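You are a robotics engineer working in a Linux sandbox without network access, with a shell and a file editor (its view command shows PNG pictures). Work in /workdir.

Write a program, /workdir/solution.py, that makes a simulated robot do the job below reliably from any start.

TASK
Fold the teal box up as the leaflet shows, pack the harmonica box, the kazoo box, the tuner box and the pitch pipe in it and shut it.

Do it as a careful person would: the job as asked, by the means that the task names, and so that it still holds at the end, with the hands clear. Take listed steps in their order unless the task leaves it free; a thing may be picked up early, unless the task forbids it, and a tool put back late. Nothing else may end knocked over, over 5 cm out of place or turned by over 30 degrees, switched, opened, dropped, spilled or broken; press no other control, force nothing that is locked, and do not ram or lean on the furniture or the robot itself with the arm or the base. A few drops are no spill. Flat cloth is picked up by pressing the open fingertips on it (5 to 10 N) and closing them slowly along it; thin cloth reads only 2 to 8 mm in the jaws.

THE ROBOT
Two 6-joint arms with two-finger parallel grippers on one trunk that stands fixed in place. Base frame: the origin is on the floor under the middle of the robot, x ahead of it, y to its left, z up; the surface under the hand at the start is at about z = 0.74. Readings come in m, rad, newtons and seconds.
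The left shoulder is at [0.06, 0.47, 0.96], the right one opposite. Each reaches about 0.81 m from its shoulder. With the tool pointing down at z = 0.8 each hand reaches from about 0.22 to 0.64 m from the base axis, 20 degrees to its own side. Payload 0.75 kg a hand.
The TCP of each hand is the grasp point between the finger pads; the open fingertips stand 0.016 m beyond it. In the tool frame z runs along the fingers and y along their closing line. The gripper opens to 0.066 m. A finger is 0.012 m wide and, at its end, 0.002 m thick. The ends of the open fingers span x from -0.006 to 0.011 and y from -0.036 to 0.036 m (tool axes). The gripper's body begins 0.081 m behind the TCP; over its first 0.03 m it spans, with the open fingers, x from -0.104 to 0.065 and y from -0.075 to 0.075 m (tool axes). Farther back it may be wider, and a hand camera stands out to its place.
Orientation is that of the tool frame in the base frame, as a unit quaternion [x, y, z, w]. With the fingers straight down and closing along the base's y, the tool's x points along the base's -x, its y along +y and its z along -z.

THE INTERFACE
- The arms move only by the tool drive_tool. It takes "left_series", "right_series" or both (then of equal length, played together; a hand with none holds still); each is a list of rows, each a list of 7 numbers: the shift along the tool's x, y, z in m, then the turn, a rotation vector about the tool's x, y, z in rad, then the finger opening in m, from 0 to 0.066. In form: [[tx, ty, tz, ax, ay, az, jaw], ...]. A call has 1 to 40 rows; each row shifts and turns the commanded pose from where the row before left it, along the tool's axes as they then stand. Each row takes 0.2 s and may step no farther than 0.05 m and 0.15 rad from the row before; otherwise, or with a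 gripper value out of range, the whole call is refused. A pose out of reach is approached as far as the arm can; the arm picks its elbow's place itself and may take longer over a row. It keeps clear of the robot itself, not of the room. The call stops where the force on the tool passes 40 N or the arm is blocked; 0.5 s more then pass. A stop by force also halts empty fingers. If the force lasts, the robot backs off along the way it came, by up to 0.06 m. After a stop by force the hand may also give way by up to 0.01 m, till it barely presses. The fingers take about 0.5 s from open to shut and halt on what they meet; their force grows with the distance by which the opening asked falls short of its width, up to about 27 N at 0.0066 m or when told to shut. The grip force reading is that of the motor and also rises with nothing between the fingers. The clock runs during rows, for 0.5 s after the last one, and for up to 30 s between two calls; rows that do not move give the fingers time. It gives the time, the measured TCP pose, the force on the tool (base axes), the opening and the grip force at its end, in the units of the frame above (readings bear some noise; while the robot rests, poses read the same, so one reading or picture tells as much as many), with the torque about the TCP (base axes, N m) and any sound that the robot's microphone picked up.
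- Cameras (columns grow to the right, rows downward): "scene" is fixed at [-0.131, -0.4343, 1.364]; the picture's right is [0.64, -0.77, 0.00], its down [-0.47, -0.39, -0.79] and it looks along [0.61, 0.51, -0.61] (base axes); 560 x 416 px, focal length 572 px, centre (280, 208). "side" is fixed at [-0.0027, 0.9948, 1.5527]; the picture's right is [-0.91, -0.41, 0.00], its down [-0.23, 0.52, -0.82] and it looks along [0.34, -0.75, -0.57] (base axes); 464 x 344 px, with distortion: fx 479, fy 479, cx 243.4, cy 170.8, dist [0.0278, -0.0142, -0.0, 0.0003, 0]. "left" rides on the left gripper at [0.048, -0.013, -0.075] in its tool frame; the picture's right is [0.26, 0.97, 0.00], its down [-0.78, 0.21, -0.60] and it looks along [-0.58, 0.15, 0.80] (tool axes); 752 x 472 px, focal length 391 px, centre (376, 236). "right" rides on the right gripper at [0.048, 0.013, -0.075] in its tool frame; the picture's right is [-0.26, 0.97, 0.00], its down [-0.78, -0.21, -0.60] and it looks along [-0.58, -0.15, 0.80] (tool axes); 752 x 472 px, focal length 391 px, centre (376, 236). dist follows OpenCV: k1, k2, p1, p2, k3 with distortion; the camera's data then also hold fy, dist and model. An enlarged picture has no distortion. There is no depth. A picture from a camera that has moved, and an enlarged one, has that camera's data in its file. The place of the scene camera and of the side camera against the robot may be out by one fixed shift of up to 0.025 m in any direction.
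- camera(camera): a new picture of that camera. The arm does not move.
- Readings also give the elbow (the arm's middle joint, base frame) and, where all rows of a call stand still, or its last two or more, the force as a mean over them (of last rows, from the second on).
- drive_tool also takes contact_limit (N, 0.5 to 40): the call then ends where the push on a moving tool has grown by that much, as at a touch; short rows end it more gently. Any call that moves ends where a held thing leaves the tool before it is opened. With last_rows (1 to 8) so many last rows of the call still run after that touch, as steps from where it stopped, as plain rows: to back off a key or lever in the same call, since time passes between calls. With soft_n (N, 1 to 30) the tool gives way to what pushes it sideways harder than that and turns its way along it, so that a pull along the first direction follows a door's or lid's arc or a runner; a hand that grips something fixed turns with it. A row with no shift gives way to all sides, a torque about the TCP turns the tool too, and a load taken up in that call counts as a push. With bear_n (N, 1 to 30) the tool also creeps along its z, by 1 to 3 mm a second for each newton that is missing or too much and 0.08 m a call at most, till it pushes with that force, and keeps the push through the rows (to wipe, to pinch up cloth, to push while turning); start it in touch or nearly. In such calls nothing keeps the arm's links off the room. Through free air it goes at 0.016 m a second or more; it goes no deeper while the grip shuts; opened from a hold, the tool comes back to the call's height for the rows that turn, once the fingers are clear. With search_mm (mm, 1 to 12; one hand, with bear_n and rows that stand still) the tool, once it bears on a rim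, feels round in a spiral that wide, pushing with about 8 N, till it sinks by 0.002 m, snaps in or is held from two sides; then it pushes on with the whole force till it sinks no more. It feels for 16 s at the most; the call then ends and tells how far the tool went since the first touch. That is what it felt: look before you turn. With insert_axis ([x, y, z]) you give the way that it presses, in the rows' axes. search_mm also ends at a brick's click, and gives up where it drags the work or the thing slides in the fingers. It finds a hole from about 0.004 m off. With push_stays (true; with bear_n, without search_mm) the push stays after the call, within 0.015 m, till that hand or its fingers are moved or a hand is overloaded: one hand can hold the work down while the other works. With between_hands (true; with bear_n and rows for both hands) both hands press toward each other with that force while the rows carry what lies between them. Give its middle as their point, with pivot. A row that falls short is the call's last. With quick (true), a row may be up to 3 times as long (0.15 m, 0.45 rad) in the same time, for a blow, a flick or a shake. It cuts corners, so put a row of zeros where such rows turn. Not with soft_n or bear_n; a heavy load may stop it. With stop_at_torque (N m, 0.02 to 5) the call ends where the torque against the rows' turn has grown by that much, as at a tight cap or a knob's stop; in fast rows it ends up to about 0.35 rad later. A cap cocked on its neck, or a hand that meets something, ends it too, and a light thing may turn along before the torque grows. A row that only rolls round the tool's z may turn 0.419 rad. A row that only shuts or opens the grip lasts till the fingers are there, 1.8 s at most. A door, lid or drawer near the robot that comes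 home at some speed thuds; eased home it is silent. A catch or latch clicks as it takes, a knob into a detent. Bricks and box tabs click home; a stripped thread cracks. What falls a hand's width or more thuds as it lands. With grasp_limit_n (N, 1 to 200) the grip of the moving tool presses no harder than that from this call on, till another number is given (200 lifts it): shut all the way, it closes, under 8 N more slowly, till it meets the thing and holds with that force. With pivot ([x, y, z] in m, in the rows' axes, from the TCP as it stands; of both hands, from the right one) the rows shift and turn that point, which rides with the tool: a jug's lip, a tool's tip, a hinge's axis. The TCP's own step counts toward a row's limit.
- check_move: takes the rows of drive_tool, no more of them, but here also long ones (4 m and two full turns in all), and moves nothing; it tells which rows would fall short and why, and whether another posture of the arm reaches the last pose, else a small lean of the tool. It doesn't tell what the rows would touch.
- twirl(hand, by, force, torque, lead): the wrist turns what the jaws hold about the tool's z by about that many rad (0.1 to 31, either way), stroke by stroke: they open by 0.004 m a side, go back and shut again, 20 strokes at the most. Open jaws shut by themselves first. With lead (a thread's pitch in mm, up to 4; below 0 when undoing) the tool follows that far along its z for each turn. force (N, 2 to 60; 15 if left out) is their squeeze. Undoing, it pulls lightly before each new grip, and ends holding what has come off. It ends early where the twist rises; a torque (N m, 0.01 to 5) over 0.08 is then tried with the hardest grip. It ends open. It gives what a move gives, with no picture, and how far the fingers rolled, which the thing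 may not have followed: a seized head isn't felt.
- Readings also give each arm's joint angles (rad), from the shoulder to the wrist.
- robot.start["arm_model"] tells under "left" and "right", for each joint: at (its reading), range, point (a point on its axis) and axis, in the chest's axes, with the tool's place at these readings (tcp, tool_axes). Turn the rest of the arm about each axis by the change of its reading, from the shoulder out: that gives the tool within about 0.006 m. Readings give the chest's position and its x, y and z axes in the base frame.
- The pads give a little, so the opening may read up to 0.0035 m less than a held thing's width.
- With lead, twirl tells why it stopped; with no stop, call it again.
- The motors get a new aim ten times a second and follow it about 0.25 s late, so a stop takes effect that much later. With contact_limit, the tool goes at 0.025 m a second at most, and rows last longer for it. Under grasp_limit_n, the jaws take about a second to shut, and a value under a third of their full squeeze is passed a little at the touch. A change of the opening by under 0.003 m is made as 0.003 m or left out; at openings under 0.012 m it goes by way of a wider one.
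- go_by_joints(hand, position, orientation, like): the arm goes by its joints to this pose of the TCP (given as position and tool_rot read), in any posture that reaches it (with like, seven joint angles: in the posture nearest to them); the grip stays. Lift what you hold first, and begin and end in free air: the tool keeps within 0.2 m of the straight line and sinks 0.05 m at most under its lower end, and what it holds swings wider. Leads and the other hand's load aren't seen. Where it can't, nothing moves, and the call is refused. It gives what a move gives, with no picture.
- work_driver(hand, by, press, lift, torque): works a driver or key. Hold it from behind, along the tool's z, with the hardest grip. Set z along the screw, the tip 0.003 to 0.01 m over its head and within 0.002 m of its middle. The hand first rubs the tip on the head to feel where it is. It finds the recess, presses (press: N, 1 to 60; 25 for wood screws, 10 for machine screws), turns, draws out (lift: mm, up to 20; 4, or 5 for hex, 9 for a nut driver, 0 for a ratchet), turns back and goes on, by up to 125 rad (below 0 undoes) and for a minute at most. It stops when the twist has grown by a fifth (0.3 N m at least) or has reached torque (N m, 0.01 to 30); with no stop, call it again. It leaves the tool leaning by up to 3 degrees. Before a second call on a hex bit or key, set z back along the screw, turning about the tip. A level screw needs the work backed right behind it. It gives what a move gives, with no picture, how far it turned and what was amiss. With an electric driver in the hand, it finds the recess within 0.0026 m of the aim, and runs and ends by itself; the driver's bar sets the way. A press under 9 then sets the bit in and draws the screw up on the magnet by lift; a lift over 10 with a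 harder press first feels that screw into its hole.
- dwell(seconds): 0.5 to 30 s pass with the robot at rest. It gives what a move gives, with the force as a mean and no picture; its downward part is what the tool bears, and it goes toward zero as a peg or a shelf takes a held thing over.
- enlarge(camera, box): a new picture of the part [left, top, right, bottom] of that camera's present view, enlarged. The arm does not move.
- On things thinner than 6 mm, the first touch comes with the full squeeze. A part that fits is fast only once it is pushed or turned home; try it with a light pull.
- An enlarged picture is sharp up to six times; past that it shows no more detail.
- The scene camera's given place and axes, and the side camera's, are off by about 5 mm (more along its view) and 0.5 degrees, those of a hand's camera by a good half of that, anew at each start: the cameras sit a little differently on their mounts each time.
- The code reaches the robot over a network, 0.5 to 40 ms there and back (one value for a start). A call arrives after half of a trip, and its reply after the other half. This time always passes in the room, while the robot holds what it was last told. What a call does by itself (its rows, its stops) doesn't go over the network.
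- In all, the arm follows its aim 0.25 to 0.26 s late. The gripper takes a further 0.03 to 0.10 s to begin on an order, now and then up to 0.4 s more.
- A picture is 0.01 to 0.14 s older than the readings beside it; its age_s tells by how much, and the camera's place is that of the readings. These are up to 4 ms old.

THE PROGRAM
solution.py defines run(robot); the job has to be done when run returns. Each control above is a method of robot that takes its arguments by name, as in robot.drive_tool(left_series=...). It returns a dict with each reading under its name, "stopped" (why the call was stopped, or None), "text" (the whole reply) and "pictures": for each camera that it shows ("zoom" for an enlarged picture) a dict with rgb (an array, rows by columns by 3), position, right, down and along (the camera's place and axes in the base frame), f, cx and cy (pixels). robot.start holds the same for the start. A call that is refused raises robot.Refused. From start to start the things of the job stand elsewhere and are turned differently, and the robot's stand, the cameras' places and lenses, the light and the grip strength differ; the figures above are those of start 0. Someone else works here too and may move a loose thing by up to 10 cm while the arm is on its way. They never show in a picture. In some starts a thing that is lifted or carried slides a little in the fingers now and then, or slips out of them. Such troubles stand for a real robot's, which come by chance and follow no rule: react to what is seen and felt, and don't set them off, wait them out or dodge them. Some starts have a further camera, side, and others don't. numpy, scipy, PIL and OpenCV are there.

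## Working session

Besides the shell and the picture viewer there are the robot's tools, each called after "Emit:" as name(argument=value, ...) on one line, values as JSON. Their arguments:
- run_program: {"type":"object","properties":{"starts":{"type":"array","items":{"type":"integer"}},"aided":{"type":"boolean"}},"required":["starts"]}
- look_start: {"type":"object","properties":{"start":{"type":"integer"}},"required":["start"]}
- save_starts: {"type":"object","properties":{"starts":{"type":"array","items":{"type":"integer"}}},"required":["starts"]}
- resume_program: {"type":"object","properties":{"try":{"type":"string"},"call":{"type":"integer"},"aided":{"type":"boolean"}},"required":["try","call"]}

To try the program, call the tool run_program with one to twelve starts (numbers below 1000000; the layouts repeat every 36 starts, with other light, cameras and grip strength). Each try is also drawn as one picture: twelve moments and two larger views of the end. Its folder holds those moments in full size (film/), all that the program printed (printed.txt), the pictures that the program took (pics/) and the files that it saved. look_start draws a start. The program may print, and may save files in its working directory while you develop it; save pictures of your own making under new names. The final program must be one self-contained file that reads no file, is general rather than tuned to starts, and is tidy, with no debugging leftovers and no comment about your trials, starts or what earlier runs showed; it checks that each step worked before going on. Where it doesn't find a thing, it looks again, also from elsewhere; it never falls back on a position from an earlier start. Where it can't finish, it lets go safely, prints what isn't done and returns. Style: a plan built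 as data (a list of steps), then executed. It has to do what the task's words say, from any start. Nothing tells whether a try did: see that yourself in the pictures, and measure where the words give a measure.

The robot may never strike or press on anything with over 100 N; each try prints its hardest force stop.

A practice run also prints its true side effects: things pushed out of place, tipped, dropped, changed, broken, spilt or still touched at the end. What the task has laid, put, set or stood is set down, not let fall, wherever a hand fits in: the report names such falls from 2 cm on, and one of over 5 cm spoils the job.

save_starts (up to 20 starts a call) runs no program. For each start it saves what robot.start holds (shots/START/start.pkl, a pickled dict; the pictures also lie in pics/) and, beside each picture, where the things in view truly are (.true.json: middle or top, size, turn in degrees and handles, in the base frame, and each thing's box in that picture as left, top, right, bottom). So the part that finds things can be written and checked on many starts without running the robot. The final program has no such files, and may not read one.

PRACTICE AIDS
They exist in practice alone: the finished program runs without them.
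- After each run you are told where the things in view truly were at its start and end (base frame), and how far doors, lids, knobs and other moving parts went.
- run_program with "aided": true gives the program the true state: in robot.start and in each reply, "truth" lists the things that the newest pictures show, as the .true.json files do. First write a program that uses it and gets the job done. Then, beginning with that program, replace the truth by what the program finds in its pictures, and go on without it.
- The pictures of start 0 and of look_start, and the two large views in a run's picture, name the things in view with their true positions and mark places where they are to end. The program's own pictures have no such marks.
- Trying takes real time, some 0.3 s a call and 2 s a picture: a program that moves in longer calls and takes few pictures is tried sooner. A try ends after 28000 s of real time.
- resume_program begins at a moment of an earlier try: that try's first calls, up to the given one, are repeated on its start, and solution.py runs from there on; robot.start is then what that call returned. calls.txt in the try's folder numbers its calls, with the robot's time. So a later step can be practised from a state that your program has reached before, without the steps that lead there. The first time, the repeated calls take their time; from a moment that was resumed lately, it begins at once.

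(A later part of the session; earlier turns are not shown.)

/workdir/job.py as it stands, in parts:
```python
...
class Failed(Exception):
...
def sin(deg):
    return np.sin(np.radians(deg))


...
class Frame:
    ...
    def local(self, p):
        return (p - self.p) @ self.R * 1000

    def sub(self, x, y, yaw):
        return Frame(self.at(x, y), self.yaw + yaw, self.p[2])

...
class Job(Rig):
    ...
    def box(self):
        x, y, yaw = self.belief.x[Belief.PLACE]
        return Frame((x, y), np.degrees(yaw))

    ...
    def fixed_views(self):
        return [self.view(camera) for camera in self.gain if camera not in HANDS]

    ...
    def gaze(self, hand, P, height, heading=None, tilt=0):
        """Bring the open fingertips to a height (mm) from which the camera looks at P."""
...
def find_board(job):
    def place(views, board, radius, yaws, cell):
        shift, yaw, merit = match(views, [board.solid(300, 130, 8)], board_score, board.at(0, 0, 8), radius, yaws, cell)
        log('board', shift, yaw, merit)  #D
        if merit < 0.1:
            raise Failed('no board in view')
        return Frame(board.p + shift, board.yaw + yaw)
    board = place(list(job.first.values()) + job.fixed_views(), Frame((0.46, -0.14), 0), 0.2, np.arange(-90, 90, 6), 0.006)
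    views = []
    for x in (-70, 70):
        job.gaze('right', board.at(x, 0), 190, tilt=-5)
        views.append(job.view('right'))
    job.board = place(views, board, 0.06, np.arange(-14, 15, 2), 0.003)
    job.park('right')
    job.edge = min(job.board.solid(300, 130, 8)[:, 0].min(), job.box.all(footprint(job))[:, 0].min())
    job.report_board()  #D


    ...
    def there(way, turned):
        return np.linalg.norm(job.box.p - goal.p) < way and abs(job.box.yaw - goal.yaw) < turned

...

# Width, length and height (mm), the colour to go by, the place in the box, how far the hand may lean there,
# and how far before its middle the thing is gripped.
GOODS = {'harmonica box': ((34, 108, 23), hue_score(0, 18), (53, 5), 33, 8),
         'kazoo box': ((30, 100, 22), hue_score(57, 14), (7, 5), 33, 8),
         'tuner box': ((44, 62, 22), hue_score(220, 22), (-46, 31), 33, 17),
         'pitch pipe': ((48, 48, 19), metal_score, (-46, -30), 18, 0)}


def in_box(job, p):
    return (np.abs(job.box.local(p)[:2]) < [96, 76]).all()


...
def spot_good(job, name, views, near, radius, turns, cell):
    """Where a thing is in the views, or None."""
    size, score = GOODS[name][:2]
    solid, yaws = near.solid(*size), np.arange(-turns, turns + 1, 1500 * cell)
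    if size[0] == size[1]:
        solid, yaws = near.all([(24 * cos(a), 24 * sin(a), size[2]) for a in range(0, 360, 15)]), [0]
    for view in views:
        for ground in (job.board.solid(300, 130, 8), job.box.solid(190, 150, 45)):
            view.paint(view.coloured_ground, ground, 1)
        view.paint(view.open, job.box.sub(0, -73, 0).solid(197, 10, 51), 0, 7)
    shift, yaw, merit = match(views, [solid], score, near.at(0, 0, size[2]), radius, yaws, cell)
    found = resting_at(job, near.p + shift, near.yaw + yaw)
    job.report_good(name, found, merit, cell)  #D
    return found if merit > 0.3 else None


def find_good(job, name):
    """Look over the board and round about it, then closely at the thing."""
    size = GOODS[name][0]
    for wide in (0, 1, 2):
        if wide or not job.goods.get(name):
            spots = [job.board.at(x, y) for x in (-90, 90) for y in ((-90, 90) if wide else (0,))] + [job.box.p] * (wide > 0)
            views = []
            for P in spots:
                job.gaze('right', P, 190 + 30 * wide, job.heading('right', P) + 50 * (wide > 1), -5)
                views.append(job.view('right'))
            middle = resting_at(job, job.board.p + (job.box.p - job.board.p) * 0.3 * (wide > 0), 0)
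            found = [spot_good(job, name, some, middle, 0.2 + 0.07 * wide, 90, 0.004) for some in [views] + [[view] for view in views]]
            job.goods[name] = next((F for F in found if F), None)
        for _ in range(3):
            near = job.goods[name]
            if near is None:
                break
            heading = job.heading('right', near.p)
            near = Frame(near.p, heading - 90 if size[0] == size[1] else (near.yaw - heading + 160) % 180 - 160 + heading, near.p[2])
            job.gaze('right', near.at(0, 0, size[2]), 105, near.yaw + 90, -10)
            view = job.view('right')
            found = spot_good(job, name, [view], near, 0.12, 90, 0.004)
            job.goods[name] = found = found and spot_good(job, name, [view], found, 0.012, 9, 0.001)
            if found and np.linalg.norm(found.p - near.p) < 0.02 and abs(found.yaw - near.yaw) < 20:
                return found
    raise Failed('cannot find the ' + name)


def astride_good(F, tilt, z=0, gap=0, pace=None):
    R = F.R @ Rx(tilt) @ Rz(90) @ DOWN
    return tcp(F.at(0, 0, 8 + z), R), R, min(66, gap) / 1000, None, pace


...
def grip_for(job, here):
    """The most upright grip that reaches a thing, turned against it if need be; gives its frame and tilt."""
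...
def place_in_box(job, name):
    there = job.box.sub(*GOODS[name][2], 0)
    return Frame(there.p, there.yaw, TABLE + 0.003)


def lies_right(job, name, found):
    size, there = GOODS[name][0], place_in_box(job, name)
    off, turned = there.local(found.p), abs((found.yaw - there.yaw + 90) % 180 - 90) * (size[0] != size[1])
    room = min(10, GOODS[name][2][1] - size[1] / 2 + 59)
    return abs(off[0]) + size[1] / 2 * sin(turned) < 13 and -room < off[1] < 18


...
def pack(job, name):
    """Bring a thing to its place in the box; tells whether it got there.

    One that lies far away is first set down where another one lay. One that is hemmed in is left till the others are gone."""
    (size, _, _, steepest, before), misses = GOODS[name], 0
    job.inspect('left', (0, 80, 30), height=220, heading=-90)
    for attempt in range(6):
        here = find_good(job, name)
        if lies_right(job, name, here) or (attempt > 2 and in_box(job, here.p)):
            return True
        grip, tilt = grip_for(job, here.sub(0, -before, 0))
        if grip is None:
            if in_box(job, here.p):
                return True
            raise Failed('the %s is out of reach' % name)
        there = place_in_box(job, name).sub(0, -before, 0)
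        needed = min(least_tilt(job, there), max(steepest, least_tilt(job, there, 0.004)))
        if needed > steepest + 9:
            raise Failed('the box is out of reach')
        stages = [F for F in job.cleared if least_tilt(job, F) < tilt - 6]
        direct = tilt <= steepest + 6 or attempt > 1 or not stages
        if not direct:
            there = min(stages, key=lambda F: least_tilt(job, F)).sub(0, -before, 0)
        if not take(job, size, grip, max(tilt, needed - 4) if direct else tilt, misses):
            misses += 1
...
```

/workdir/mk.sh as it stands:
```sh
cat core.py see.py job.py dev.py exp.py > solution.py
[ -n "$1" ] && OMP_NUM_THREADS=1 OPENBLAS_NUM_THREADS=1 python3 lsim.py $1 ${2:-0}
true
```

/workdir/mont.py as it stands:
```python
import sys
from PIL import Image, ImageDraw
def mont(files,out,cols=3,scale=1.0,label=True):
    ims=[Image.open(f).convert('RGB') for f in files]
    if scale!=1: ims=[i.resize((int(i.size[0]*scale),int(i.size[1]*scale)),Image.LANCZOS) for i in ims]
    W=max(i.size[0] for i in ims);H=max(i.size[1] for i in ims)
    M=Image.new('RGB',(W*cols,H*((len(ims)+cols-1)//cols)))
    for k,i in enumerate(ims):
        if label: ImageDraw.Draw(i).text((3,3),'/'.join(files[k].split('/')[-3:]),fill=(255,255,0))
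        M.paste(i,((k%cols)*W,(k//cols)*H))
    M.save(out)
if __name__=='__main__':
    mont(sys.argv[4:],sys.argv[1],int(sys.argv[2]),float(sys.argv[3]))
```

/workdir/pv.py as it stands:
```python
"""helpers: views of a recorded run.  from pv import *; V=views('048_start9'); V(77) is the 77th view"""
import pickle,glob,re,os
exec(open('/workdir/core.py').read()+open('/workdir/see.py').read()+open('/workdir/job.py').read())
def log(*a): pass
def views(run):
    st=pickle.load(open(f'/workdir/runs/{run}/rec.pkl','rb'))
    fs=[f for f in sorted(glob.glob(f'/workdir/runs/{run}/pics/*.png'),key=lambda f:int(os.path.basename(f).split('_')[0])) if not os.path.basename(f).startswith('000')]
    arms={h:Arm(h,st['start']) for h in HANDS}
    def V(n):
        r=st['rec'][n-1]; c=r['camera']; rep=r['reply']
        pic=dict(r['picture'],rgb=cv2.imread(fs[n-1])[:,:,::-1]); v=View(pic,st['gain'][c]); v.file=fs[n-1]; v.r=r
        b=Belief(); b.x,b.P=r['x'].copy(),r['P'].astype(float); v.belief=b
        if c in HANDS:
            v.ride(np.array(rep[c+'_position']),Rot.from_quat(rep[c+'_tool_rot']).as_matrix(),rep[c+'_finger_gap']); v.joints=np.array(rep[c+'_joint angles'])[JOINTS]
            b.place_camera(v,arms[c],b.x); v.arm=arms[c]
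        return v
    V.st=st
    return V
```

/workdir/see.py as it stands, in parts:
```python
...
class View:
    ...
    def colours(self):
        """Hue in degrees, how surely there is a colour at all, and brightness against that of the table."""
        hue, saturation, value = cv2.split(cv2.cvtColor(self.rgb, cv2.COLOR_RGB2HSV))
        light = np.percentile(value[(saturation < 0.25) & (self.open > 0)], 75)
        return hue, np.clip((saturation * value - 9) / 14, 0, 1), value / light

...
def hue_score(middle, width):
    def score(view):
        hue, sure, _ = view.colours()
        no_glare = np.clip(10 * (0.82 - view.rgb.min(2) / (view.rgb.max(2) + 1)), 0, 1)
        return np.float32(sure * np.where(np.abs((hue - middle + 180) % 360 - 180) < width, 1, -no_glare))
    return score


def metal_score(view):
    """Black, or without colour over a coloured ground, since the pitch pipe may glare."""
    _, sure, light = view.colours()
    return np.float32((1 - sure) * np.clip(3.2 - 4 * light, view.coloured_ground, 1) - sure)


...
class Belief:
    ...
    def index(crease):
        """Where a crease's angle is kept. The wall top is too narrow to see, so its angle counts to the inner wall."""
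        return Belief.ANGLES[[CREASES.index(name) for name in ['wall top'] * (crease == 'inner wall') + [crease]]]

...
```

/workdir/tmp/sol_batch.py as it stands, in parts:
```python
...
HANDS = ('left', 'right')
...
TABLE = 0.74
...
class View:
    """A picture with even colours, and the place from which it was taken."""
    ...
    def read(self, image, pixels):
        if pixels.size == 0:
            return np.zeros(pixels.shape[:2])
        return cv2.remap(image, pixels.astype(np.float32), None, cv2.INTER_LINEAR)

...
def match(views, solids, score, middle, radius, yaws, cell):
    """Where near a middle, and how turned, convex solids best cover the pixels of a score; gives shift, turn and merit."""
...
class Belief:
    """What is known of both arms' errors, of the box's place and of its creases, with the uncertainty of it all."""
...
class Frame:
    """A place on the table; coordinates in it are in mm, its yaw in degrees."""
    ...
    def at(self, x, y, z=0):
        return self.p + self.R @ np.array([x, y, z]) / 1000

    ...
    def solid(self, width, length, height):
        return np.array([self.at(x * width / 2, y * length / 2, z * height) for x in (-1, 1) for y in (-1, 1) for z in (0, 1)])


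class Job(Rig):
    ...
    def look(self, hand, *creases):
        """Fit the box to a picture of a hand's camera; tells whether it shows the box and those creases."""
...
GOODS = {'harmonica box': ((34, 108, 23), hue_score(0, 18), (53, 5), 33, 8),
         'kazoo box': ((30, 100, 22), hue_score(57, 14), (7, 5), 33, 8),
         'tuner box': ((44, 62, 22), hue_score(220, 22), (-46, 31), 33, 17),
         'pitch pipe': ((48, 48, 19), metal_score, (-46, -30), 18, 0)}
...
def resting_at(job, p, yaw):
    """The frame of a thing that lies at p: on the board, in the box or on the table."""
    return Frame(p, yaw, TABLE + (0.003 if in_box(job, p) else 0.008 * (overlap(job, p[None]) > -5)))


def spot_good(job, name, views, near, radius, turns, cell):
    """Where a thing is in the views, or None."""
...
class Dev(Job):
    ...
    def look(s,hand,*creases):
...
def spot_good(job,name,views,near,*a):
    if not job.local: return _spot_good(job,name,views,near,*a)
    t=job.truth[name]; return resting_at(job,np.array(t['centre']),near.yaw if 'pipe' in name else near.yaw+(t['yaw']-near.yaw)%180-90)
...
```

```bash
cd /workdir && cat > t10.py <<'E'
from pv import *
import sys,types
oldcol=View.colours
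def newcol(self):
    hue, saturation, value = cv2.split(cv2.cvtColor(self.rgb, cv2.COLOR_RGB2HSV))
    light = np.percentile(value[(saturation < 0.25) & (self.open > 0)], 75)
    return hue, np.clip(((saturation - float(sys.argv[1])) * value - float(sys.argv[2])) / 14, 0, 1), value / light
def det(job,name,v,near,rad):
    size,score=GOODS[name][:2]; M=[]
    job.report_good=lambda n,F,m,c:M.append((F,m))
    v.open=v.open0.copy(); v.coloured_ground*=0
    spot_good(job,name,[v],near,rad,90,0.004)
    m0=M[-1][1]
    if m0>0.3: spot_good(job,name,[v],M[-1][0],0.012,9,0.001)
    return M[-1][0],m0,M[-1][1]
rows=[]
for run in sorted(glob.glob('runs/05[148]_*'))[int(sys.argv[3])::2]:
    run=run[5:]
    L=open(f'runs/{run}/log.txt').read()
    ev=re.findall(r'spot(\d+) (\w+ \w+) cell 1 merit (\S+) err \[\s*(\S+)\s+(\S+)\s*\]',L)
    if not ev: continue
    V=views(run); b=re.search(r'board at \[\s*(\S+)\s+(\S+)\s*\] (\S+)',L)
    for n,name,m,ex,ey in ev:
        v=V(int(n)); v.open0=v.open.copy(); x,y,yaw=v.belief.x[Belief.PLACE]
        job=types.SimpleNamespace(board=Frame((float(b[1]),float(b[2])),float(b[3])),box=Frame((x,y),np.degrees(yaw)))
        P=v.eye+v.R[:,2]*(TABLE+0.028-v.eye[2])/v.R[2,2]; near=resting_at(job,P,0)
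        View.colours=oldcol; F0,a0,b0=det(job,name,v,near,0.12)
        View.colours=newcol; F1,a1,b1=det(job,name,v,near,0.12)
        d=1000*(F1.p-F0.p)[:2]; e=np.array([float(ex),float(ey)])
        rows.append((run,n,name,a0,a1,b0,b1,np.hypot(*d),np.hypot(*e),np.hypot(*(e+d))))
        if np.hypot(*d)>2.5 or min(a1,b1)<0.6: print(run,n,name,'old %.2f %.2f new %.2f %.2f'%(a0,b0,a1,b1),'moved',d.round(0),'olderr',e,flush=True)
for name in GOODS:
    R=np.array([r[3:] for r in rows if r[2]==name and r[8]<30]); print(name,len(R),'min',R.min(0).round(2),'mean',R.mean(0).round(2))
E
(OMP_NUM_THREADS=1 python3 t10.py 0.1 7 0 > tmp/t10a.txt 2>&1 &  OMP_NUM_THREADS=1 python3 t10.py 0.1 7 1 > tmp/t10b.txt 2>&1; wait); cat tmp/t10a.txt tmp/t10b.txt
```

```text
051_start45 79 harmonica box old 0.75 0.63 new 0.73 0.60 moved [0. 0.] olderr [ 0. -7.]
harmonica box 28 min [0.75 0.69 0.63 0.6  0.   1.   1.  ] mean [0.92 0.88 0.82 0.77 0.3  5.56 5.47]
kazoo box 28 min [0.75 0.66 0.7  0.6  0.   1.   1.  ] mean [0.92 0.9  0.83 0.82 0.15 5.49 5.39]
tuner box 31 min [0.76 0.71 0.75 0.68 0.   1.   1.  ] mean [1.11 1.07 0.99 0.95 0.   4.68 4.68]
pitch pipe 29 min [0.99 1.13 0.7  0.92 0.   0.   0.  ] mean [1.19 1.28 0.9  1.02 0.48 4.42 4.35]
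051_start36 83 kazoo box old 0.62 0.53 new 0.59 0.50 moved [0. 0.] olderr [4. 5.]
051_start7 95 pitch pipe old 1.09 0.73 new 1.37 1.00 moved [-2. -3.] olderr [4. 0.]
058_start18 86 kazoo box old 0.54 0.48 new 0.54 0.48 moved [0. 0.] olderr [-2.  2.]
058_start18 101 pitch pipe old 1.21 0.86 new 1.33 1.00 moved [-1. -3.] olderr [1. 1.]
058_start50 80 harmonica box old 0.70 0.62 new 0.67 0.59 moved [0. 0.] olderr [0. 3.]
058_start50 86 kazoo box old 0.69 0.61 new 0.65 0.55 moved [0. 0.] olderr [-1.  5.]
058_start50 92 tuner box old 0.68 0.69 new 0.19 0.19 moved [-16. -13.] olderr [172. 156.]
058_start50 93 tuner box old 0.77 0.84 new 0.16 0.16 moved [ 8. 76.] olderr [168. 160.]
058_start50 94 tuner box old 0.84 0.88 new 0.19 0.19 moved [ -8. -16.] olderr [183. 176.]
058_start50 95 tuner box old 0.67 0.83 new 0.16 0.16 moved [ -46. -156.] olderr [209. 306.]
058_start50 101 tuner box old 0.73 0.88 new 0.14 0.14 moved [-133. -141.] olderr [230. 391.]
058_start50 102 tuner box old 0.85 0.95 new 0.11 0.11 moved [-20. -20.] olderr [212. 316.]
058_start50 103 tuner box old 0.72 0.78 new 0.15 0.15 moved [-4. 14.] olderr [230. 299.]
058_start50 109 tuner box old 0.64 0.67 new 0.26 0.26 moved [ -38. -116.] olderr [174. 173.]
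058_start50 110 tuner box old 0.63 0.81 new 0.17 0.17 moved [ -51. -148.] olderr [205. 305.]
058_start50 111 tuner box old 0.78 0.91 new 0.16 0.16 moved [-114.  -57.] olderr [210. 323.]
058_start50 114 tuner box old 0.80 0.95 new 0.13 0.13 moved [-18. -28.] olderr [234. 405.]
harmonica box 47 min [0.69 0.67 0.62 0.59 0.   0.   1.  ] mean [0.93 0.89 0.84 0.79 0.14 5.41 5.41]
kazoo box 39 min [0.54 0.54 0.48 0.48 0.   1.   1.  ] mean [0.89 0.88 0.81 0.8  0.03 4.25 4.27]
tuner box 32 min [1.   0.93 0.94 0.84 0.   1.   1.  ] mean [1.13 1.1  1.01 0.98 0.   3.8  3.8 ]
pitch pipe 32 min [1.06 1.1  0.73 0.95 0.   0.   0.  ] mean [1.22 1.29 0.92 1.02 0.58 4.07 3.96]
```

```bash
cd /workdir && grep -h "board at" runs/058_*/log.txt | cut -c1-100; grep -h "^board \[" runs/058_start50/log.txt; cat > t11.py <<'E'
from pv import *
import sys,types
oldcol=View.colours
def newcol(self):
    hue, saturation, value = cv2.split(cv2.cvtColor(self.rgb, cv2.COLOR_RGB2HSV))
    light = np.percentile(value[(saturation < 0.25) & (self.open > 0)], 75)
    return hue, np.clip(((saturation - 0.1) * value - 7) / 14, 0, 1), value / light
for run in sorted(glob.glob('runs/05[148]_*'))[int(sys.argv[1])::2]:
    run=run[5:]
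    L=open(f'runs/{run}/log.txt').read()
    V=views(run); b=re.search(r'board at \[\s*(\S+)\s+(\S+)\s*\] (\S+) err \[\s*(\S+)\s+(\S+)\s*\] (\S+)',L)
    n=int(re.findall(r'look(\d+)',L[:b.start()])[-1]); rec=V.st['rec']
    fx=[k for k in range(n+1,n+4) if rec[k-1]['camera'] not in HANDS]; hv=[fx[-1]+1,fx[-1]+2]
    true=np.array([float(b[1])-float(b[4])/1000,float(b[2])-float(b[5])/1000]); ty=float(b[3])-float(b[6])
    o=[]
    for col in (oldcol,newcol):
        View.colours=col
        B=Frame((0.46,-0.14),0); s,y,m=match([V(k) for k in fx],[B.solid(300,130,8)],board_score,B.at(0,0,8),0.2,np.arange(-90,90,6),0.006)
        o.append('%s %3.0f %.2f'%((1000*((B.p+s)[:2]-true)).round(0),(y-ty+90)%180-90,m))
        B=Frame(true+0.006,ty+3); s,y,m=match([V(k) for k in hv],[B.solid(300,130,8)],board_score,B.at(0,0,8),0.06,np.arange(-14,15,2),0.003)
        o.append('%s %3.0f %.2f'%((1000*((B.p+s)[:2]-true)).round(0),y+3,m))
    print(run,*o,sep=' | ',flush=True)
E
(OMP_NUM_THREADS=1 python3 t11.py 0 > tmp/t10a.txt 2>&1 &  OMP_NUM_THREADS=1 python3 t11.py 1 > tmp/t10b.txt 2>&1; wait); cat tmp/t10a.txt tmp/t10b.txt; python3 - <<'E'
from pv import *
import mont
mont.mont([views('058_start18')(86).file,views('051_start36')(83).file,views('058_start50')(109).file],'tmp/m1.png',3,0.6)
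E
```

```text
board at [ 0.4   -0.161] -22 err [11.  1.] 0.0
board at [ 0.424 -0.098] 2 err [ 0. -2.] -1.0
board at [ 0.43  -0.185] 4 err [7. 3.] 0.0
board at [ 0.418 -0.161] -18 err [ 1. -7.] 0.0
board at [ 0.4   -0.158] -22 err [11.  4.] 0.0
board at [ 0.427 -0.122] 16 err [2. 3.] 1.0
board at [ 0.46  -0.065] 18 err [0. 1.] 1.0
board at [ 0.43 -0.11] 16 err [-3.  1.] 0.0
board at [ 0.439 -0.095] 14 err [ 0. -1.] 1.0
board at [ 0.424 -0.065] -24 err [2. 1.] 0.0
board at [ 0.424 -0.095] 2 err [0. 1.] -1.0
board at [ 0.436 -0.101] -6 err [4. 1.] 0.0
board [-0.018  0.042  0.   ] 18 0.555
board [-0.012 -0.012  0.   ] -2 0.643
051_start11 | [-13.  -3.]   3 0.56 | [6. 3.]   1 0.75 | [-13.  -3.]   3 0.55 | [6. 3.]   1 0.72
051_start19 | [ 4. 16.]   0 0.09 | [6. 3.]   1 0.68 | [-110. -230.]   6 0.07 | [6. 3.]  -1 0.61
051_start39 | [3. 5.]   1 0.29 | [6. 0.]   1 0.77 | [-3.  5.]   1 0.23 | [6. 0.]   1 0.72
051_start42 | [ 25. -13.]   0 0.54 | [-3.  0.]  -1 0.64 | [ 25. -19.]   0 0.50 | [-3.  0.]  -1 0.56
051_start45 | [-8. -6.]   2 0.50 | [-3. -9.]  -1 0.74 | [-8. -6.]   2 0.48 | [-3. -9.]  -1 0.70
051_start53 | [ -4. -14.]  -6 0.27 | [0. 3.]  -1 0.61 | [ -4. -14.]  -6 0.23 | [0. 3.]  -1 0.59
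054_start10 | [  5. -32.]  -2 0.43 | [9. 3.]   1 0.64 | [  5. -32.]  -2 0.41 | [9. 0.]   1 0.61
054_start16 | [-9. 32.]  -1 0.92 | [0. 0.]   1 0.64 | [-9. 32.]  -1 0.84 | [0. 0.]   1 0.60
054_start2 | [25.  6.]   2 0.62 | [6. 3.]  -1 0.73 | [25.  6.]   2 0.58 | [3. 3.]  -1 0.68
054_start40 | [-7.  6.]   2 0.65 | [ 0. -3.]  -1 0.68 | [-7.  6.]   2 0.60 | [-3. -3.]  -1 0.62
054_start49 | [12. -2.]   1 0.59 | [-3.  0.]   1 0.73 | [12. -2.]   1 0.56 | [-3.  0.]   1 0.69
054_start53 | [ -4. -14.]  -6 0.28 | [3. 3.]  -1 0.62 | [ -4. -14.]  -6 0.24 | [3. 3.]  -1 0.60
058_start10 | [  5. -32.]  -2 0.42 | [9. 3.]   1 0.65 | [  5. -32.]  -2 0.40 | [9. 3.]   1 0.61
058_start38 | [7. 0.]   2 0.71 | [6. 3.]   1 0.74 | [7. 0.]   2 0.65 | [6. 3.]   1 0.70
058_start46 | [ 11. -26.]  -2 0.21 | [12.  3.]   1 0.65 | [ 11. -26.]  -2 0.17 | [12.  3.]   1 0.61
058_start49 | [12. -2.]   1 0.59 | [-3.  0.]   1 0.73 | [12. -2.]   1 0.55 | [-3.  0.]   1 0.68
058_start52 | [-9. 14.]  -1 0.60 | [0. 0.]   1 0.73 | [-9.  8.]  -1 0.57 | [-3. -3.]   1 0.64
058_start54 | [-18.  -8.]   3 0.64 | [0. 0.]   1 0.74 | [-18.  -8.]   3 0.59 | [0. 0.]   1 0.69
051_start15 | [  4. -18.]   1 0.56 | [-6.  0.]   1 0.73 | [  4. -12.]   1 0.48 | [-6.  3.]   1 0.67
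051_start36 | [4. 6.]   1 0.81 | [6. 3.]   1 0.71 | [4. 6.]   1 0.78 | [3. 0.]   1 0.66
051_start41 | [ 7. -4.]   4 0.89 | [0. 0.]   1 0.77 | [ 7. -4.]   4 0.83 | [0. 0.]   1 0.71
051_start44 | [-115. -174.] -66 -0.21 | [6. 0.]  -1 0.73 | [-115. -174.] -66 -0.21 | [ 3. -3.]  -1 0.71
051_start48 | [-15.   1.]   3 0.70 | [-3. -6.]  -1 0.67 | [-15.   1.]   3 0.67 | [-6. -6.]  -1 0.64
051_start7 | [19. -4.]   0 0.47 | [ 0. -9.]  -1 0.60 | [19.  2.]   0 0.45 | [ 0. -9.]  -1 0.55
054_start14 | [ 15. -17.]   2 0.33 | [0. 3.]   1 0.72 | [ 15. -17.]   2 0.27 | [-3.  0.]   1 0.66
054_start18 | [12. -8.]   3 0.53 | [0. 0.]  -1 0.69 | [12. -8.]   3 0.48 | [0. 0.]  -1 0.64
054_start37 | [ -7. -19.]   2 0.80 | [3. 0.]  -1 0.70 | [ -7. -13.]  -4 0.74 | [3. 0.]  -1 0.65
054_start48 | [-15.   1.]   3 0.70 | [-6. -3.]  -1 0.68 | [-15.   1.]   3 0.66 | [-6. -3.]  -1 0.65
054_start51 | [-2. -6.]   1 0.48 | [-6.  0.]   1 0.71 | [-2. -6.]   1 0.44 | [-9.  0.]   1 0.67
054_start77 | [-5.  2.]  -2 0.85 | [0. 0.]   1 0.79 | [-5.  2.]  -2 0.81 | [0. 0.]   1 0.74
058_start18 | [12. -8.]   3 0.53 | [0. 0.]  -1 0.69 | [12. -8.]   3 0.48 | [0. 0.]  -1 0.63
058_start43 | [19.  2.]   0 0.46 | [ 0. -6.]  -1 0.63 | [19.  2.]   0 0.41 | [ 0. -6.]  -1 0.58
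058_start47 | [-1. -9.]   3 0.59 | [3. 3.]   1 0.75 | [-1. -9.]   3 0.55 | [3. 3.]   1 0.72
058_start50 | [ 9. 13.]   2 0.71 | [-3.  0.]   1 0.64 | [ 3. 13.]   2 0.70 | [-3.  0.]   1 0.60
058_start53 | [ -4. -14.]  -6 0.28 | [0. 3.]  -1 0.61 | [ -4. -14.]  -6 0.24 | [0. 0.]  -1 0.58
058_start55 | [-8. -8.]   0 0.75 | [3. 0.]  -1 0.71 | [-8. -8.]   0 0.71 | [3. 0.]  -1 0.64
```

View /workdir/tmp/m1.png

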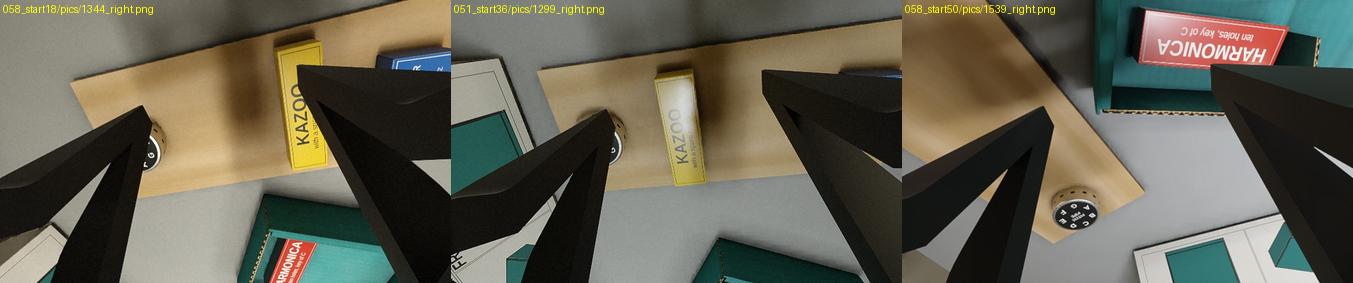

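```bash
cd /workdir && for d in runs/048_* runs/05[0148]_*; do grep -h "^board \[" $d/log.txt | head -1 | awk '{printf "%s ", $NF}'; done; echo; for d in runs/048_* runs/05[0148]_*; do grep -h "^spot box" $d/log.txt | head -1 | awk '{printf "%s ", $NF}'; done; echo; grep -c "BAD\|UNSEEN" runs/058_*/log.txt | tr '\n' ' '; echo; grep -h "STOP" runs/058_*/log.txt | cut -c1-130
```

```text
0.505 0.538 0.64 0.696 0.461 0.61 0.608 0.561 0.562 0.457 0.486 0.533 0.497 0.434 0.542 0.464 0.484 0.551 0.57 0.483 0.534 0.55 0.603 0.324 0.541 0.483 0.239 0.642 0.39 0.606 0.443 0.265 0.481 0.533 0.326 0.457 0.435 0.464 0.696 0.55 0.568 0.615 0.546 0.533 0.558 0.505 0.327 0.618 0.43 0.55 0.584 0.485 0.309 0.535 0.557 0.555 0.603 0.328 0.588 0.651 
0.685 0.646 0.675 0.626 0.558 0.672 0.644 0.596 0.639 0.582 0.559 0.583 0.685 0.608 0.624 0.672 0.63 0.549 0.575 0.626 0.612 0.672 0.666 0.589 0.624 0.63 0.622 0.605 0.656 0.622 0.621 0.578 0.602 0.612 0.589 0.582 0.608 0.672 0.626 0.549 0.575 0.672 0.66 0.612 0.672 0.654 0.589 0.555 0.608 0.549 0.633 0.626 0.586 0.641 0.672 0.624 0.666 0.589 0.65 0.677 
runs/058_start10/log.txt:0 runs/058_start18/log.txt:1 runs/058_start38/log.txt:0 runs/058_start43/log.txt:1 runs/058_start46/log.txt:1 runs/058_start47/log.txt:1 runs/058_start49/log.txt:0 runs/058_start50/log.txt:0 runs/058_start52/log.txt:0 runs/058_start53/log.txt:0 runs/058_start54/log.txt:1 runs/058_start55/log.txt:0 
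   STOP stopped in row 12 (left hand): the held thing left the tool; the commanded pose is now the measured one
   STOP stopped in row 8 (left hand): the force on the tool passed its limit at 40 N (the readings are from after the 
   STOP stopped in row 12 (left hand): the held thing left the tool; the commanded pose is now the measured one
   STOP stopped in row 3 (left hand): the held thing left the tool; the commanded pose is now the measured one
   STOP stopped in row 4 (right hand): the force on the tool passed its limit at 43 N (the readings are from after the
   STOP stopped in row 11 (left hand): the force on the tool passed its limit at 40 N (the readings are from after the
   STOP stopped in row 11 (left hand): the force on the tool passed its limit at 40 N (the readings are from after the
   STOP stopped in row 13 (left hand): the held thing left the tool; the commanded pose is now the measured one
   STOP stopped in row 11 (left hand): the force on the tool passed its limit at 40 N (the readings are from after the
   STOP stopped in row 13 (left hand): the force on the tool passed its limit at 40 N (the readings are from after the
   STOP stopped in row 15 (left hand): the held thing left the tool; the commanded pose is now the measured one
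   STOP stopped in row 11 (left hand): the force on the tool passed its limit at 40 N (the readings are from after the
   STOP stopped in row 14 (left hand): the force on the tool passed its limit at 40 N (the readings are from after the
   STOP stopped in row 11 (left hand): the force on the tool passed its limit at 40 N (the readings are from after the
   STOP stopped in row 1 (left hand): the held thing left the tool; the commanded pose is now the measured one
   STOP stopped in row 3 (left hand): the force on the tool passed its limit at 44 N (the readings are from after the 
   STOP stopped in row 11 (left hand): the force on the tool passed its limit at 40 N (the readings are from after the
   STOP stopped in row 12 (left hand): the force on the tool passed its limit at 40 N (the readings are from after the
   STOP stopped in row 9 (left hand): the held thing left the tool; the commanded pose is now the measured one
   STOP stopped in row 3 (left hand): the held thing left the tool; the commanded pose is now the measured one
   STOP stopped in row 3 (left hand): the held thing left the tool; the commanded pose is now the measured one
   STOP stopped in row 11 (left hand): the force on the tool passed its limit at 40 N (the readings are from after the
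   STOP stopped in row 10 (left hand): the held thing left the tool; the commanded pose is now the measured one
   STOP stopped in row 3 (left hand): the force on the tool passed its limit at 42 N (the readings are from after the 
   STOP stopped in row 11 (left hand): the force on the tool passed its limit at 40 N (the readings are from after the
   STOP stopped in row 11 (left hand): the force on the tool passed its limit at 40 N (the readings are from after the
   STOP stopped in row 1 (left hand): the force on the tool passed its limit at 40 N (the readings are from after the 
   STOP stopped in row 13 (left hand): the held thing left the tool; the commanded pose is now the measured one
   STOP stopped in row 9 (left hand): the force on the tool passed its limit at 40 N (the readings are from after the 
   STOP stopped in row 3 (left hand): the force on the tool passed its limit at 44 N (the readings are from after the 
   STOP stopped in row 9 (left hand): the force on the tool passed its limit at 40 N (the readings are from after the 
   STOP stopped in row 10 (left hand): the held thing left the tool; the commanded pose is now the measured one
   STOP stopped in row 4 (left hand): the force on the tool passed its limit at 40 N (the readings are from after the 
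   STOP stopped in row 10 (left hand): the held thing left the tool; the commanded pose is now the measured one
   STOP stopped in row 5 (left hand): the held thing left the tool; the commanded pose is now the measured one
   STOP stopped in row 8 (left hand): the force on the tool passed its limit at 40 N (the readings are from after the 
   STOP stopped in row 10 (left hand): the force on the tool passed its limit at 40 N (the readings are from after the
   STOP stopped in row 3 (right hand): the held thing left the tool; the commanded pose is now the measured one
   STOP stopped in row 15 (left hand): the held thing left the tool; the commanded pose is now the measured one
   STOP stopped in row 4 (right hand): the held thing left the tool; the commanded pose is now the measured one
   STOP stopped in row 11 (left hand): the force on the tool passed its limit at 40 N (the readings are from after the
   STOP stopped in row 15 (left hand): the force on the tool passed its limit at 41 N (the readings are from after the
```

```bash
cd /workdir && python3 - <<'E'
s=open('see.py').read()
s=s.replace("np.clip((saturation * value - 9) / 14, 0, 1)","np.clip(((saturation - 0.1) * value - 7) / 14, 0, 1)")
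s=s.replace("""        return np.float32(sure * np.where(np.abs((hue - middle + 180) % 360 - 180) < width, 1, -no_glare))""",
"""        return np.float32(sure * no_glare * np.where(np.abs((hue - middle + 180) % 360 - 180) < width, 1, -1))""")
s=s.replace("return np.float32((1 - sure) * np.clip(3.2 - 4 * light, view.coloured_ground, 1) - sure)","return np.float32(0.6 * ((1 - sure) * np.clip(3.2 - 4 * light, view.coloured_ground, 1) - sure))")
open('see.py','w').write(s)
s=open('job.py').read()
def rep(a,b):
    global s
    assert s.count(a)==1,(s.count(a),a)
    s=s.replace(a,b)
rep("""    board = place(list(job.first.values()) + job.fixed_views(), Frame((0.46, -0.14), 0), 0.2, np.arange(-90, 90, 6), 0.006)
    views = []
""","""    board = Frame((0.44, -0.13), 0)
    job.gaze('right', board.p, 230, tilt=-5)
    board = place([job.view('right'), *job.first.values(), *job.fixed_views()], board, 0.22, np.arange(-90, 90, 6), 0.006)
    views = []
""")
rep("""# Width, length and height (mm), the colour to go by, the place in the box, how far the hand may lean there,
# and how far before its middle the thing is gripped.
GOODS = {'harmonica box': ((34, 108, 23), hue_score(0, 18), (53, 5), 33, 8),
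         'kazoo box': ((30, 100, 22), hue_score(57, 14), (7, 5), 33, 8),
         'tuner box': ((44, 62, 22), hue_score(220, 22), (-46, 31), 33, 17),
         'pitch pipe': ((48, 48, 19), metal_score, (-46, -30), 18, 0)}
""","""# Width, length and height (mm), the colour to go by, the place in the box, how far the hand may lean there,
# how far before its middle the thing is gripped, and how far before or behind its place it may lie.
GOODS = {'harmonica box': ((34, 108, 23), hue_score(0, 18), (53, 5), 33, 8, (-10, 18)),
         'kazoo box': ((30, 100, 22), hue_score(57, 14), (7, 5), 33, 8, (-10, 18)),
         'tuner box': ((44, 62, 22), hue_score(220, 22), (-46, 35), 33, 17, (-8, 12)),
         'pitch pipe': ((48, 48, 19), metal_score, (-46, -34), 18, 0, (-9, 7))}
""")
rep('''    """Where a thing is in the views, or None."""''','''    """Where a thing is in that view which shows it best, or None."""''')
rep("""    shift, yaw, merit = match(views, [solid], score, near.at(0, 0, size[2]), radius, yaws, cell)
""","""    shift, yaw, merit = max((match([view], [solid], score, near.at(0, 0, size[2]), radius, yaws, cell) for view in views),
                            key=lambda result: result[2])
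""")
a=s.index("def find_good(job, name):"); b=s.index("def astride_good")
s=s[:a]+'''def search(job, name, wide):
    """Look over the board for a thing, or more widely round about it and into the box."""
    spots = [job.board.at(x, y) for x in (-90, 90) for y in ((-90, 90) if wide else (0,))] + [job.box.p] * (wide > 0)
    views = []
    for P in spots:
        try:
            job.gaze('right', P, 190 + 30 * wide, job.heading('right', P) + 50 * (wide > 1), -5)
        except Unreachable:
            continue
        views.append(job.view('right'))
    middle = resting_at(job, job.board.p + (job.box.p - job.board.p) * 0.3 * (wide > 0), 0)
    return views and spot_good(job, name, views, middle, 0.2 + 0.07 * wide, 90, 0.004)


def find_good(job, name):
    """Look closely at a thing where it was left, or where a search finds it, till it stands in the middle of the picture."""
    size, found = GOODS[name][0], job.goods.pop(name, None)
    for wide in (0, 1, 2):
        found = found or search(job, name, wide)
        for _ in range(3):
            if not found:
                break
            heading = job.heading('right', found.p)
            near = Frame(found.p, heading - 90 if size[0] == size[1] else (found.yaw - heading + 160) % 180 - 160 + heading, found.p[2])
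            try:
                job.gaze('right', near.at(0, 0, size[2]), 105, near.yaw + 90, -10)
            except Unreachable:
                break
            view = job.view('right')
            found = spot_good(job, name, [view], near, 0.12, 90, 0.004)
            found = found and spot_good(job, name, [view], found, 0.012, 9, 0.001)
            if found and np.linalg.norm(found.p - near.p) < 0.02 and abs(found.yaw - near.yaw) < 20:
                return found
        found = None
    raise Failed('cannot find the ' + name)


'''+s[b:]
rep("""    size, there = GOODS[name][0], place_in_box(job, name)
    off, turned = there.local(found.p), abs((found.yaw - there.yaw + 90) % 180 - 90) * (size[0] != size[1])
    room = min(10, GOODS[name][2][1] - size[1] / 2 + 59)
    return abs(off[0]) + size[1] / 2 * sin(turned) < 13 and -room < off[1] < 18
""","""    (size, *_, (before, behind)), there = GOODS[name], place_in_box(job, name)
    off, turned = there.local(found.p), abs((found.yaw - there.yaw + 90) % 180 - 90) * (size[0] != size[1])
    return abs(off[0]) + size[1] / 2 * sin(turned) < 13 and before < off[1] < behind
""")
rep("(size, _, _, steepest, before), misses = GOODS[name], 0","(size, _, _, steepest, before, _), misses = GOODS[name], 0")
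rep("""        if lies_right(job, name, here) or (attempt > 2 and in_box(job, here.p)):
            return True
        grip, tilt = grip_for(job, here.sub(0, -before, 0))
        if grip is None:
            if in_box(job, here.p):
                return True
            raise Failed('the %s is out of reach' % name)
""","""        grip, tilt = grip_for(job, here.sub(0, -before, 0))
        if grip is None and not in_box(job, here.p):
            raise Failed('the %s is out of reach' % name)
        job.goods[name] = here
        if in_box(job, here.p) and (lies_right(job, name, here) or attempt > 2 or grip is None):
            return True
""")
open('job.py','w').write(s)
E
sed -n '/^def pack/,/^def check_goods/p' job.py
```

```text
def pack(job, name):
    """Bring a thing to its place in the box; tells whether it got there.

    One that lies far away is first set down where another one lay. One that is hemmed in is left till the others are gone."""
    (size, _, _, steepest, before, _), misses = GOODS[name], 0
    job.inspect('left', (0, 80, 30), height=220, heading=-90)
    for attempt in range(6):
        here = find_good(job, name)
        grip, tilt = grip_for(job, here.sub(0, -before, 0))
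        if grip is None and not in_box(job, here.p):
            raise Failed('the %s is out of reach' % name)
        job.goods[name] = here
        if in_box(job, here.p) and (lies_right(job, name, here) or attempt > 2 or grip is None):
            return True
        there = place_in_box(job, name).sub(0, -before, 0)
        needed = min(least_tilt(job, there), max(steepest, least_tilt(job, there, 0.004)))
        if needed > steepest + 9:
            raise Failed('the box is out of reach')
        stages = [F for F in job.cleared if least_tilt(job, F) < tilt - 6]
        direct = tilt <= steepest + 6 or attempt > 1 or not stages
        if not direct:
            there = min(stages, key=lambda F: least_tilt(job, F)).sub(0, -before, 0)
        if not take(job, size, grip, max(tilt, needed - 4) if direct else tilt, misses):
            misses += 1
            continue
        tilt = max(needed, min(tilt, steepest)) if direct else tilt
        job.travel('right', astride_good(there, tilt, over_wall(there)), holding=True)
        if job.gap('right') < 15:
            job.goods[name] = resting_at(job, job.tip('right'), here.yaw)
            continue
        if direct and not stays_put(job):
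            job.go('right', astride_good(grip, tilt, over_wall(grip)))
            set_down(job, grip, tilt)
            raise Failed('the box is not where it was')
        set_down(job, there, tilt)
        job.goods[name] = there.sub(0, before, 0)
        if direct and not in_box(job, here.p):
            job.cleared.append(here)
    return False


def check_goods(job):
```

```bash
cd /workdir && grep -B3 -A6 "right hand): the held" runs/05[148]_*/log.txt | cut -c1-150 | sed 's/^runs.//; s/.log.txt//' | head -90
```

```text
051_start41-   spot82 harmonica box cell 4 merit 0.87 err [0. 1.] -1 z 0.759 tilt 0
051_start41-   spot82 harmonica box cell 1 merit 0.82 err [ 2. -0.] 0 z 0.759 tilt 0
051_start41-1237   gripped tilt 17 gap 33.2 grip 23
051_start41:   STOP stopped in row 8 (right hand): the held thing left the tool; the commanded pose is now the measured one
051_start41-   spot83 harmonica box cell 4 merit 0.64 err [7. 6.] -4 z 0.783 tilt 28
051_start41-   spot83 harmonica box cell 1 merit 0.69 err [5. 5.] -2 z 0.783 tilt 28
051_start41-   spot84 harmonica box cell 4 merit 0.70 err [13.  5.] -8 z 0.783 tilt 28
051_start41-   spot84 harmonica box cell 1 merit 0.73 err [12.  4.] -8 z 0.783 tilt 28
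051_start41-1252   gripped box 357,111,-17 tilt 17 gap 29.7 grip 23
051_start41-1256 look85 l BAD 46/242 |  sd1.3 err 3,-21,-3 
--
054_start2-1355   behind 
054_start2-1358   tuck LID=61 FL=113 left 82.0 miss [ 0.5 -1.   0.7]
054_start2-1360   tuck LID=77 left 81.6 miss [-0.1 -3.7 -1. ]
054_start2:   STOP stopped in row 6 (right hand): the held thing left the tool; the commanded pose is now the measured one
054_start2-1364   opened LID=82 FL=96 
054_start2-1365   pressed box 357,84,-21 LID=92 FL=88 tip [-20.2 -47.3  43.3]
054_start2-    tell [np.int64(143), np.int64(-34), np.int64(-69), np.int64(-74), np.int64(142)]
054_start2-1388 look102 r 143/149 | LID=91~1.1 sd1.2 err 3,3,0 
054_start2-1392 == END box 357,84,-21 LS=90 RS=90 FW=89 BW=90 LF=90 RF=90 LB=90 RB=90 WT=92 IW=87 LID=93 FL=87 LW=90 RW=95 
054_start2-left [ -6.8  -3.2   9.1  -1.4 -13.9 -42.7   1.6  -1.4  -1.9  -3.3   3.1   0.8]
--
054_start37-   spot113 tuner box cell 4 merit 1.23 err [ 2. -1.] 1 z 0.759 tilt 0
054_start37-   spot113 tuner box cell 1 merit 1.03 err [2. 0.] 0 z 0.759 tilt 0
054_start37-1330   gripped tilt 17 gap 42.5 grip 24
054_start37:   STOP stopped in row 3 (right hand): the held thing left the tool; the commanded pose is now the measured one
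054_start37-   spot114 tuner box cell 4 merit 1.19 err [3. 3.] -2 z 0.759 tilt 0
054_start37-   spot114 tuner box cell 1 merit 1.04 err [2. 1.] 0 z 0.759 tilt 0
054_start37-   spot115 tuner box cell 4 merit 1.22 err [2. 1.] 0 z 0.759 tilt 0
054_start37-   spot115 tuner box cell 1 merit 1.03 err [1. 2.] 0 z 0.759 tilt 0
054_start37-1342   gripped tilt 17 gap 42.5 grip 24
054_start37-1348 look116 l 247/275 |  sd0.9 err 0,-0,0 
--
058_start53-   spot79 harmonica box cell 4 merit 1.01 err [2. 5.] -4 z 0.759 tilt 0
058_start53-   spot79 harmonica box cell 1 merit 0.90 err [0. 3.] 0 z 0.759 tilt 0
058_start53-1210   gripped tilt 29 gap 33.0 grip 33
058_start53:   STOP stopped in row 3 (right hand): the held thing left the tool; the commanded pose is now the measured one
058_start53-   spot80 harmonica box cell 4 merit 0.99 err [ 0. -2.] -2 z 0.759 tilt 0
058_start53-   spot80 harmonica box cell 1 merit 0.92 err [0. 0.] -1 z 0.759 tilt 0
058_start53-   spot81 harmonica box cell 4 merit 1.01 err [ 0. -4.] -1 z 0.759 tilt 0
058_start53-   spot81 harmonica box cell 1 merit 0.91 err [0. 0.] -1 z 0.759 tilt 0
058_start53-1226   gripped tilt 29 gap 33.0 grip 33
058_start53-1232 look82 l 221/258 |  sd0.9 err -1,-0,-0 
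--
058_start54-1348   behind BW=87 
058_start54-1350   tuck LID=61 FL=118 left 82.2 miss [-1.9 -2.8 -3.2]
058_start54-1353   tuck LID=76 left 82.2 miss [-1.9 -6.2 -6.2]
058_start54:   STOP stopped in row 4 (right hand): the held thing left the tool; the commanded pose is now the measured one
058_start54-1354   tuck LID=65 FL=120 left 81.8 miss [0. 0. 0.]
058_start54-1357   tuck box 355,85,-22 BW=90 LID=79 FL=116 left 80.4 miss [-1.9 -2.5  1.5]
058_start54-1360   opened LID=84 FL=94 
058_start54-1362   pressed LID=94 FL=86 tip [-21.2 -46.7  45.4]
058_start54-    tell [np.int64(110), np.int64(-92), np.int64(-136), np.int64(-17), np.int64(125)]
058_start54-1385 look103 r 135/143 BW=88 | LID=93~1.1 sd1.1 err 2,0,1 
```

```bash
cd /workdir && sh mk.sh && cat par.sh && sh par.sh "a:PAR='first=17 last=22' BOX='(0.36,0.09,-20)' CFG='var=0':7" "b:PAR='first=0 last=4' CFG='var=0':3" 2>&1 | tail -20; tail -n 25 tmp/Pa.txt 2>/dev/null | cut -c1-150; ls -t tmp | head -4
```

```text
# sh par.sh "tag:ENV=.. ENV=..:start" ... : local runs two at a time -> tmp/<tag>.txt
cp solution.py tmp/sol_par.py
for a in "$@"; do echo "$a"; done | xargs -d '\n' -P 2 -I{} sh -c 'a="{}"; t=${a%%:*}; r=${a#*:}; e=${r%:*}; s=${r##*:}; eval "$e W=$t SOL=/workdir/tmp/sol_par.py OMP_NUM_THREADS=1 OPENBLAS_NUM_THREADS=1 python3 lsim.py $s > tmp/$t.txt 2>&1"'
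a.txt
b.txt
sol_par.py
m1.png
```

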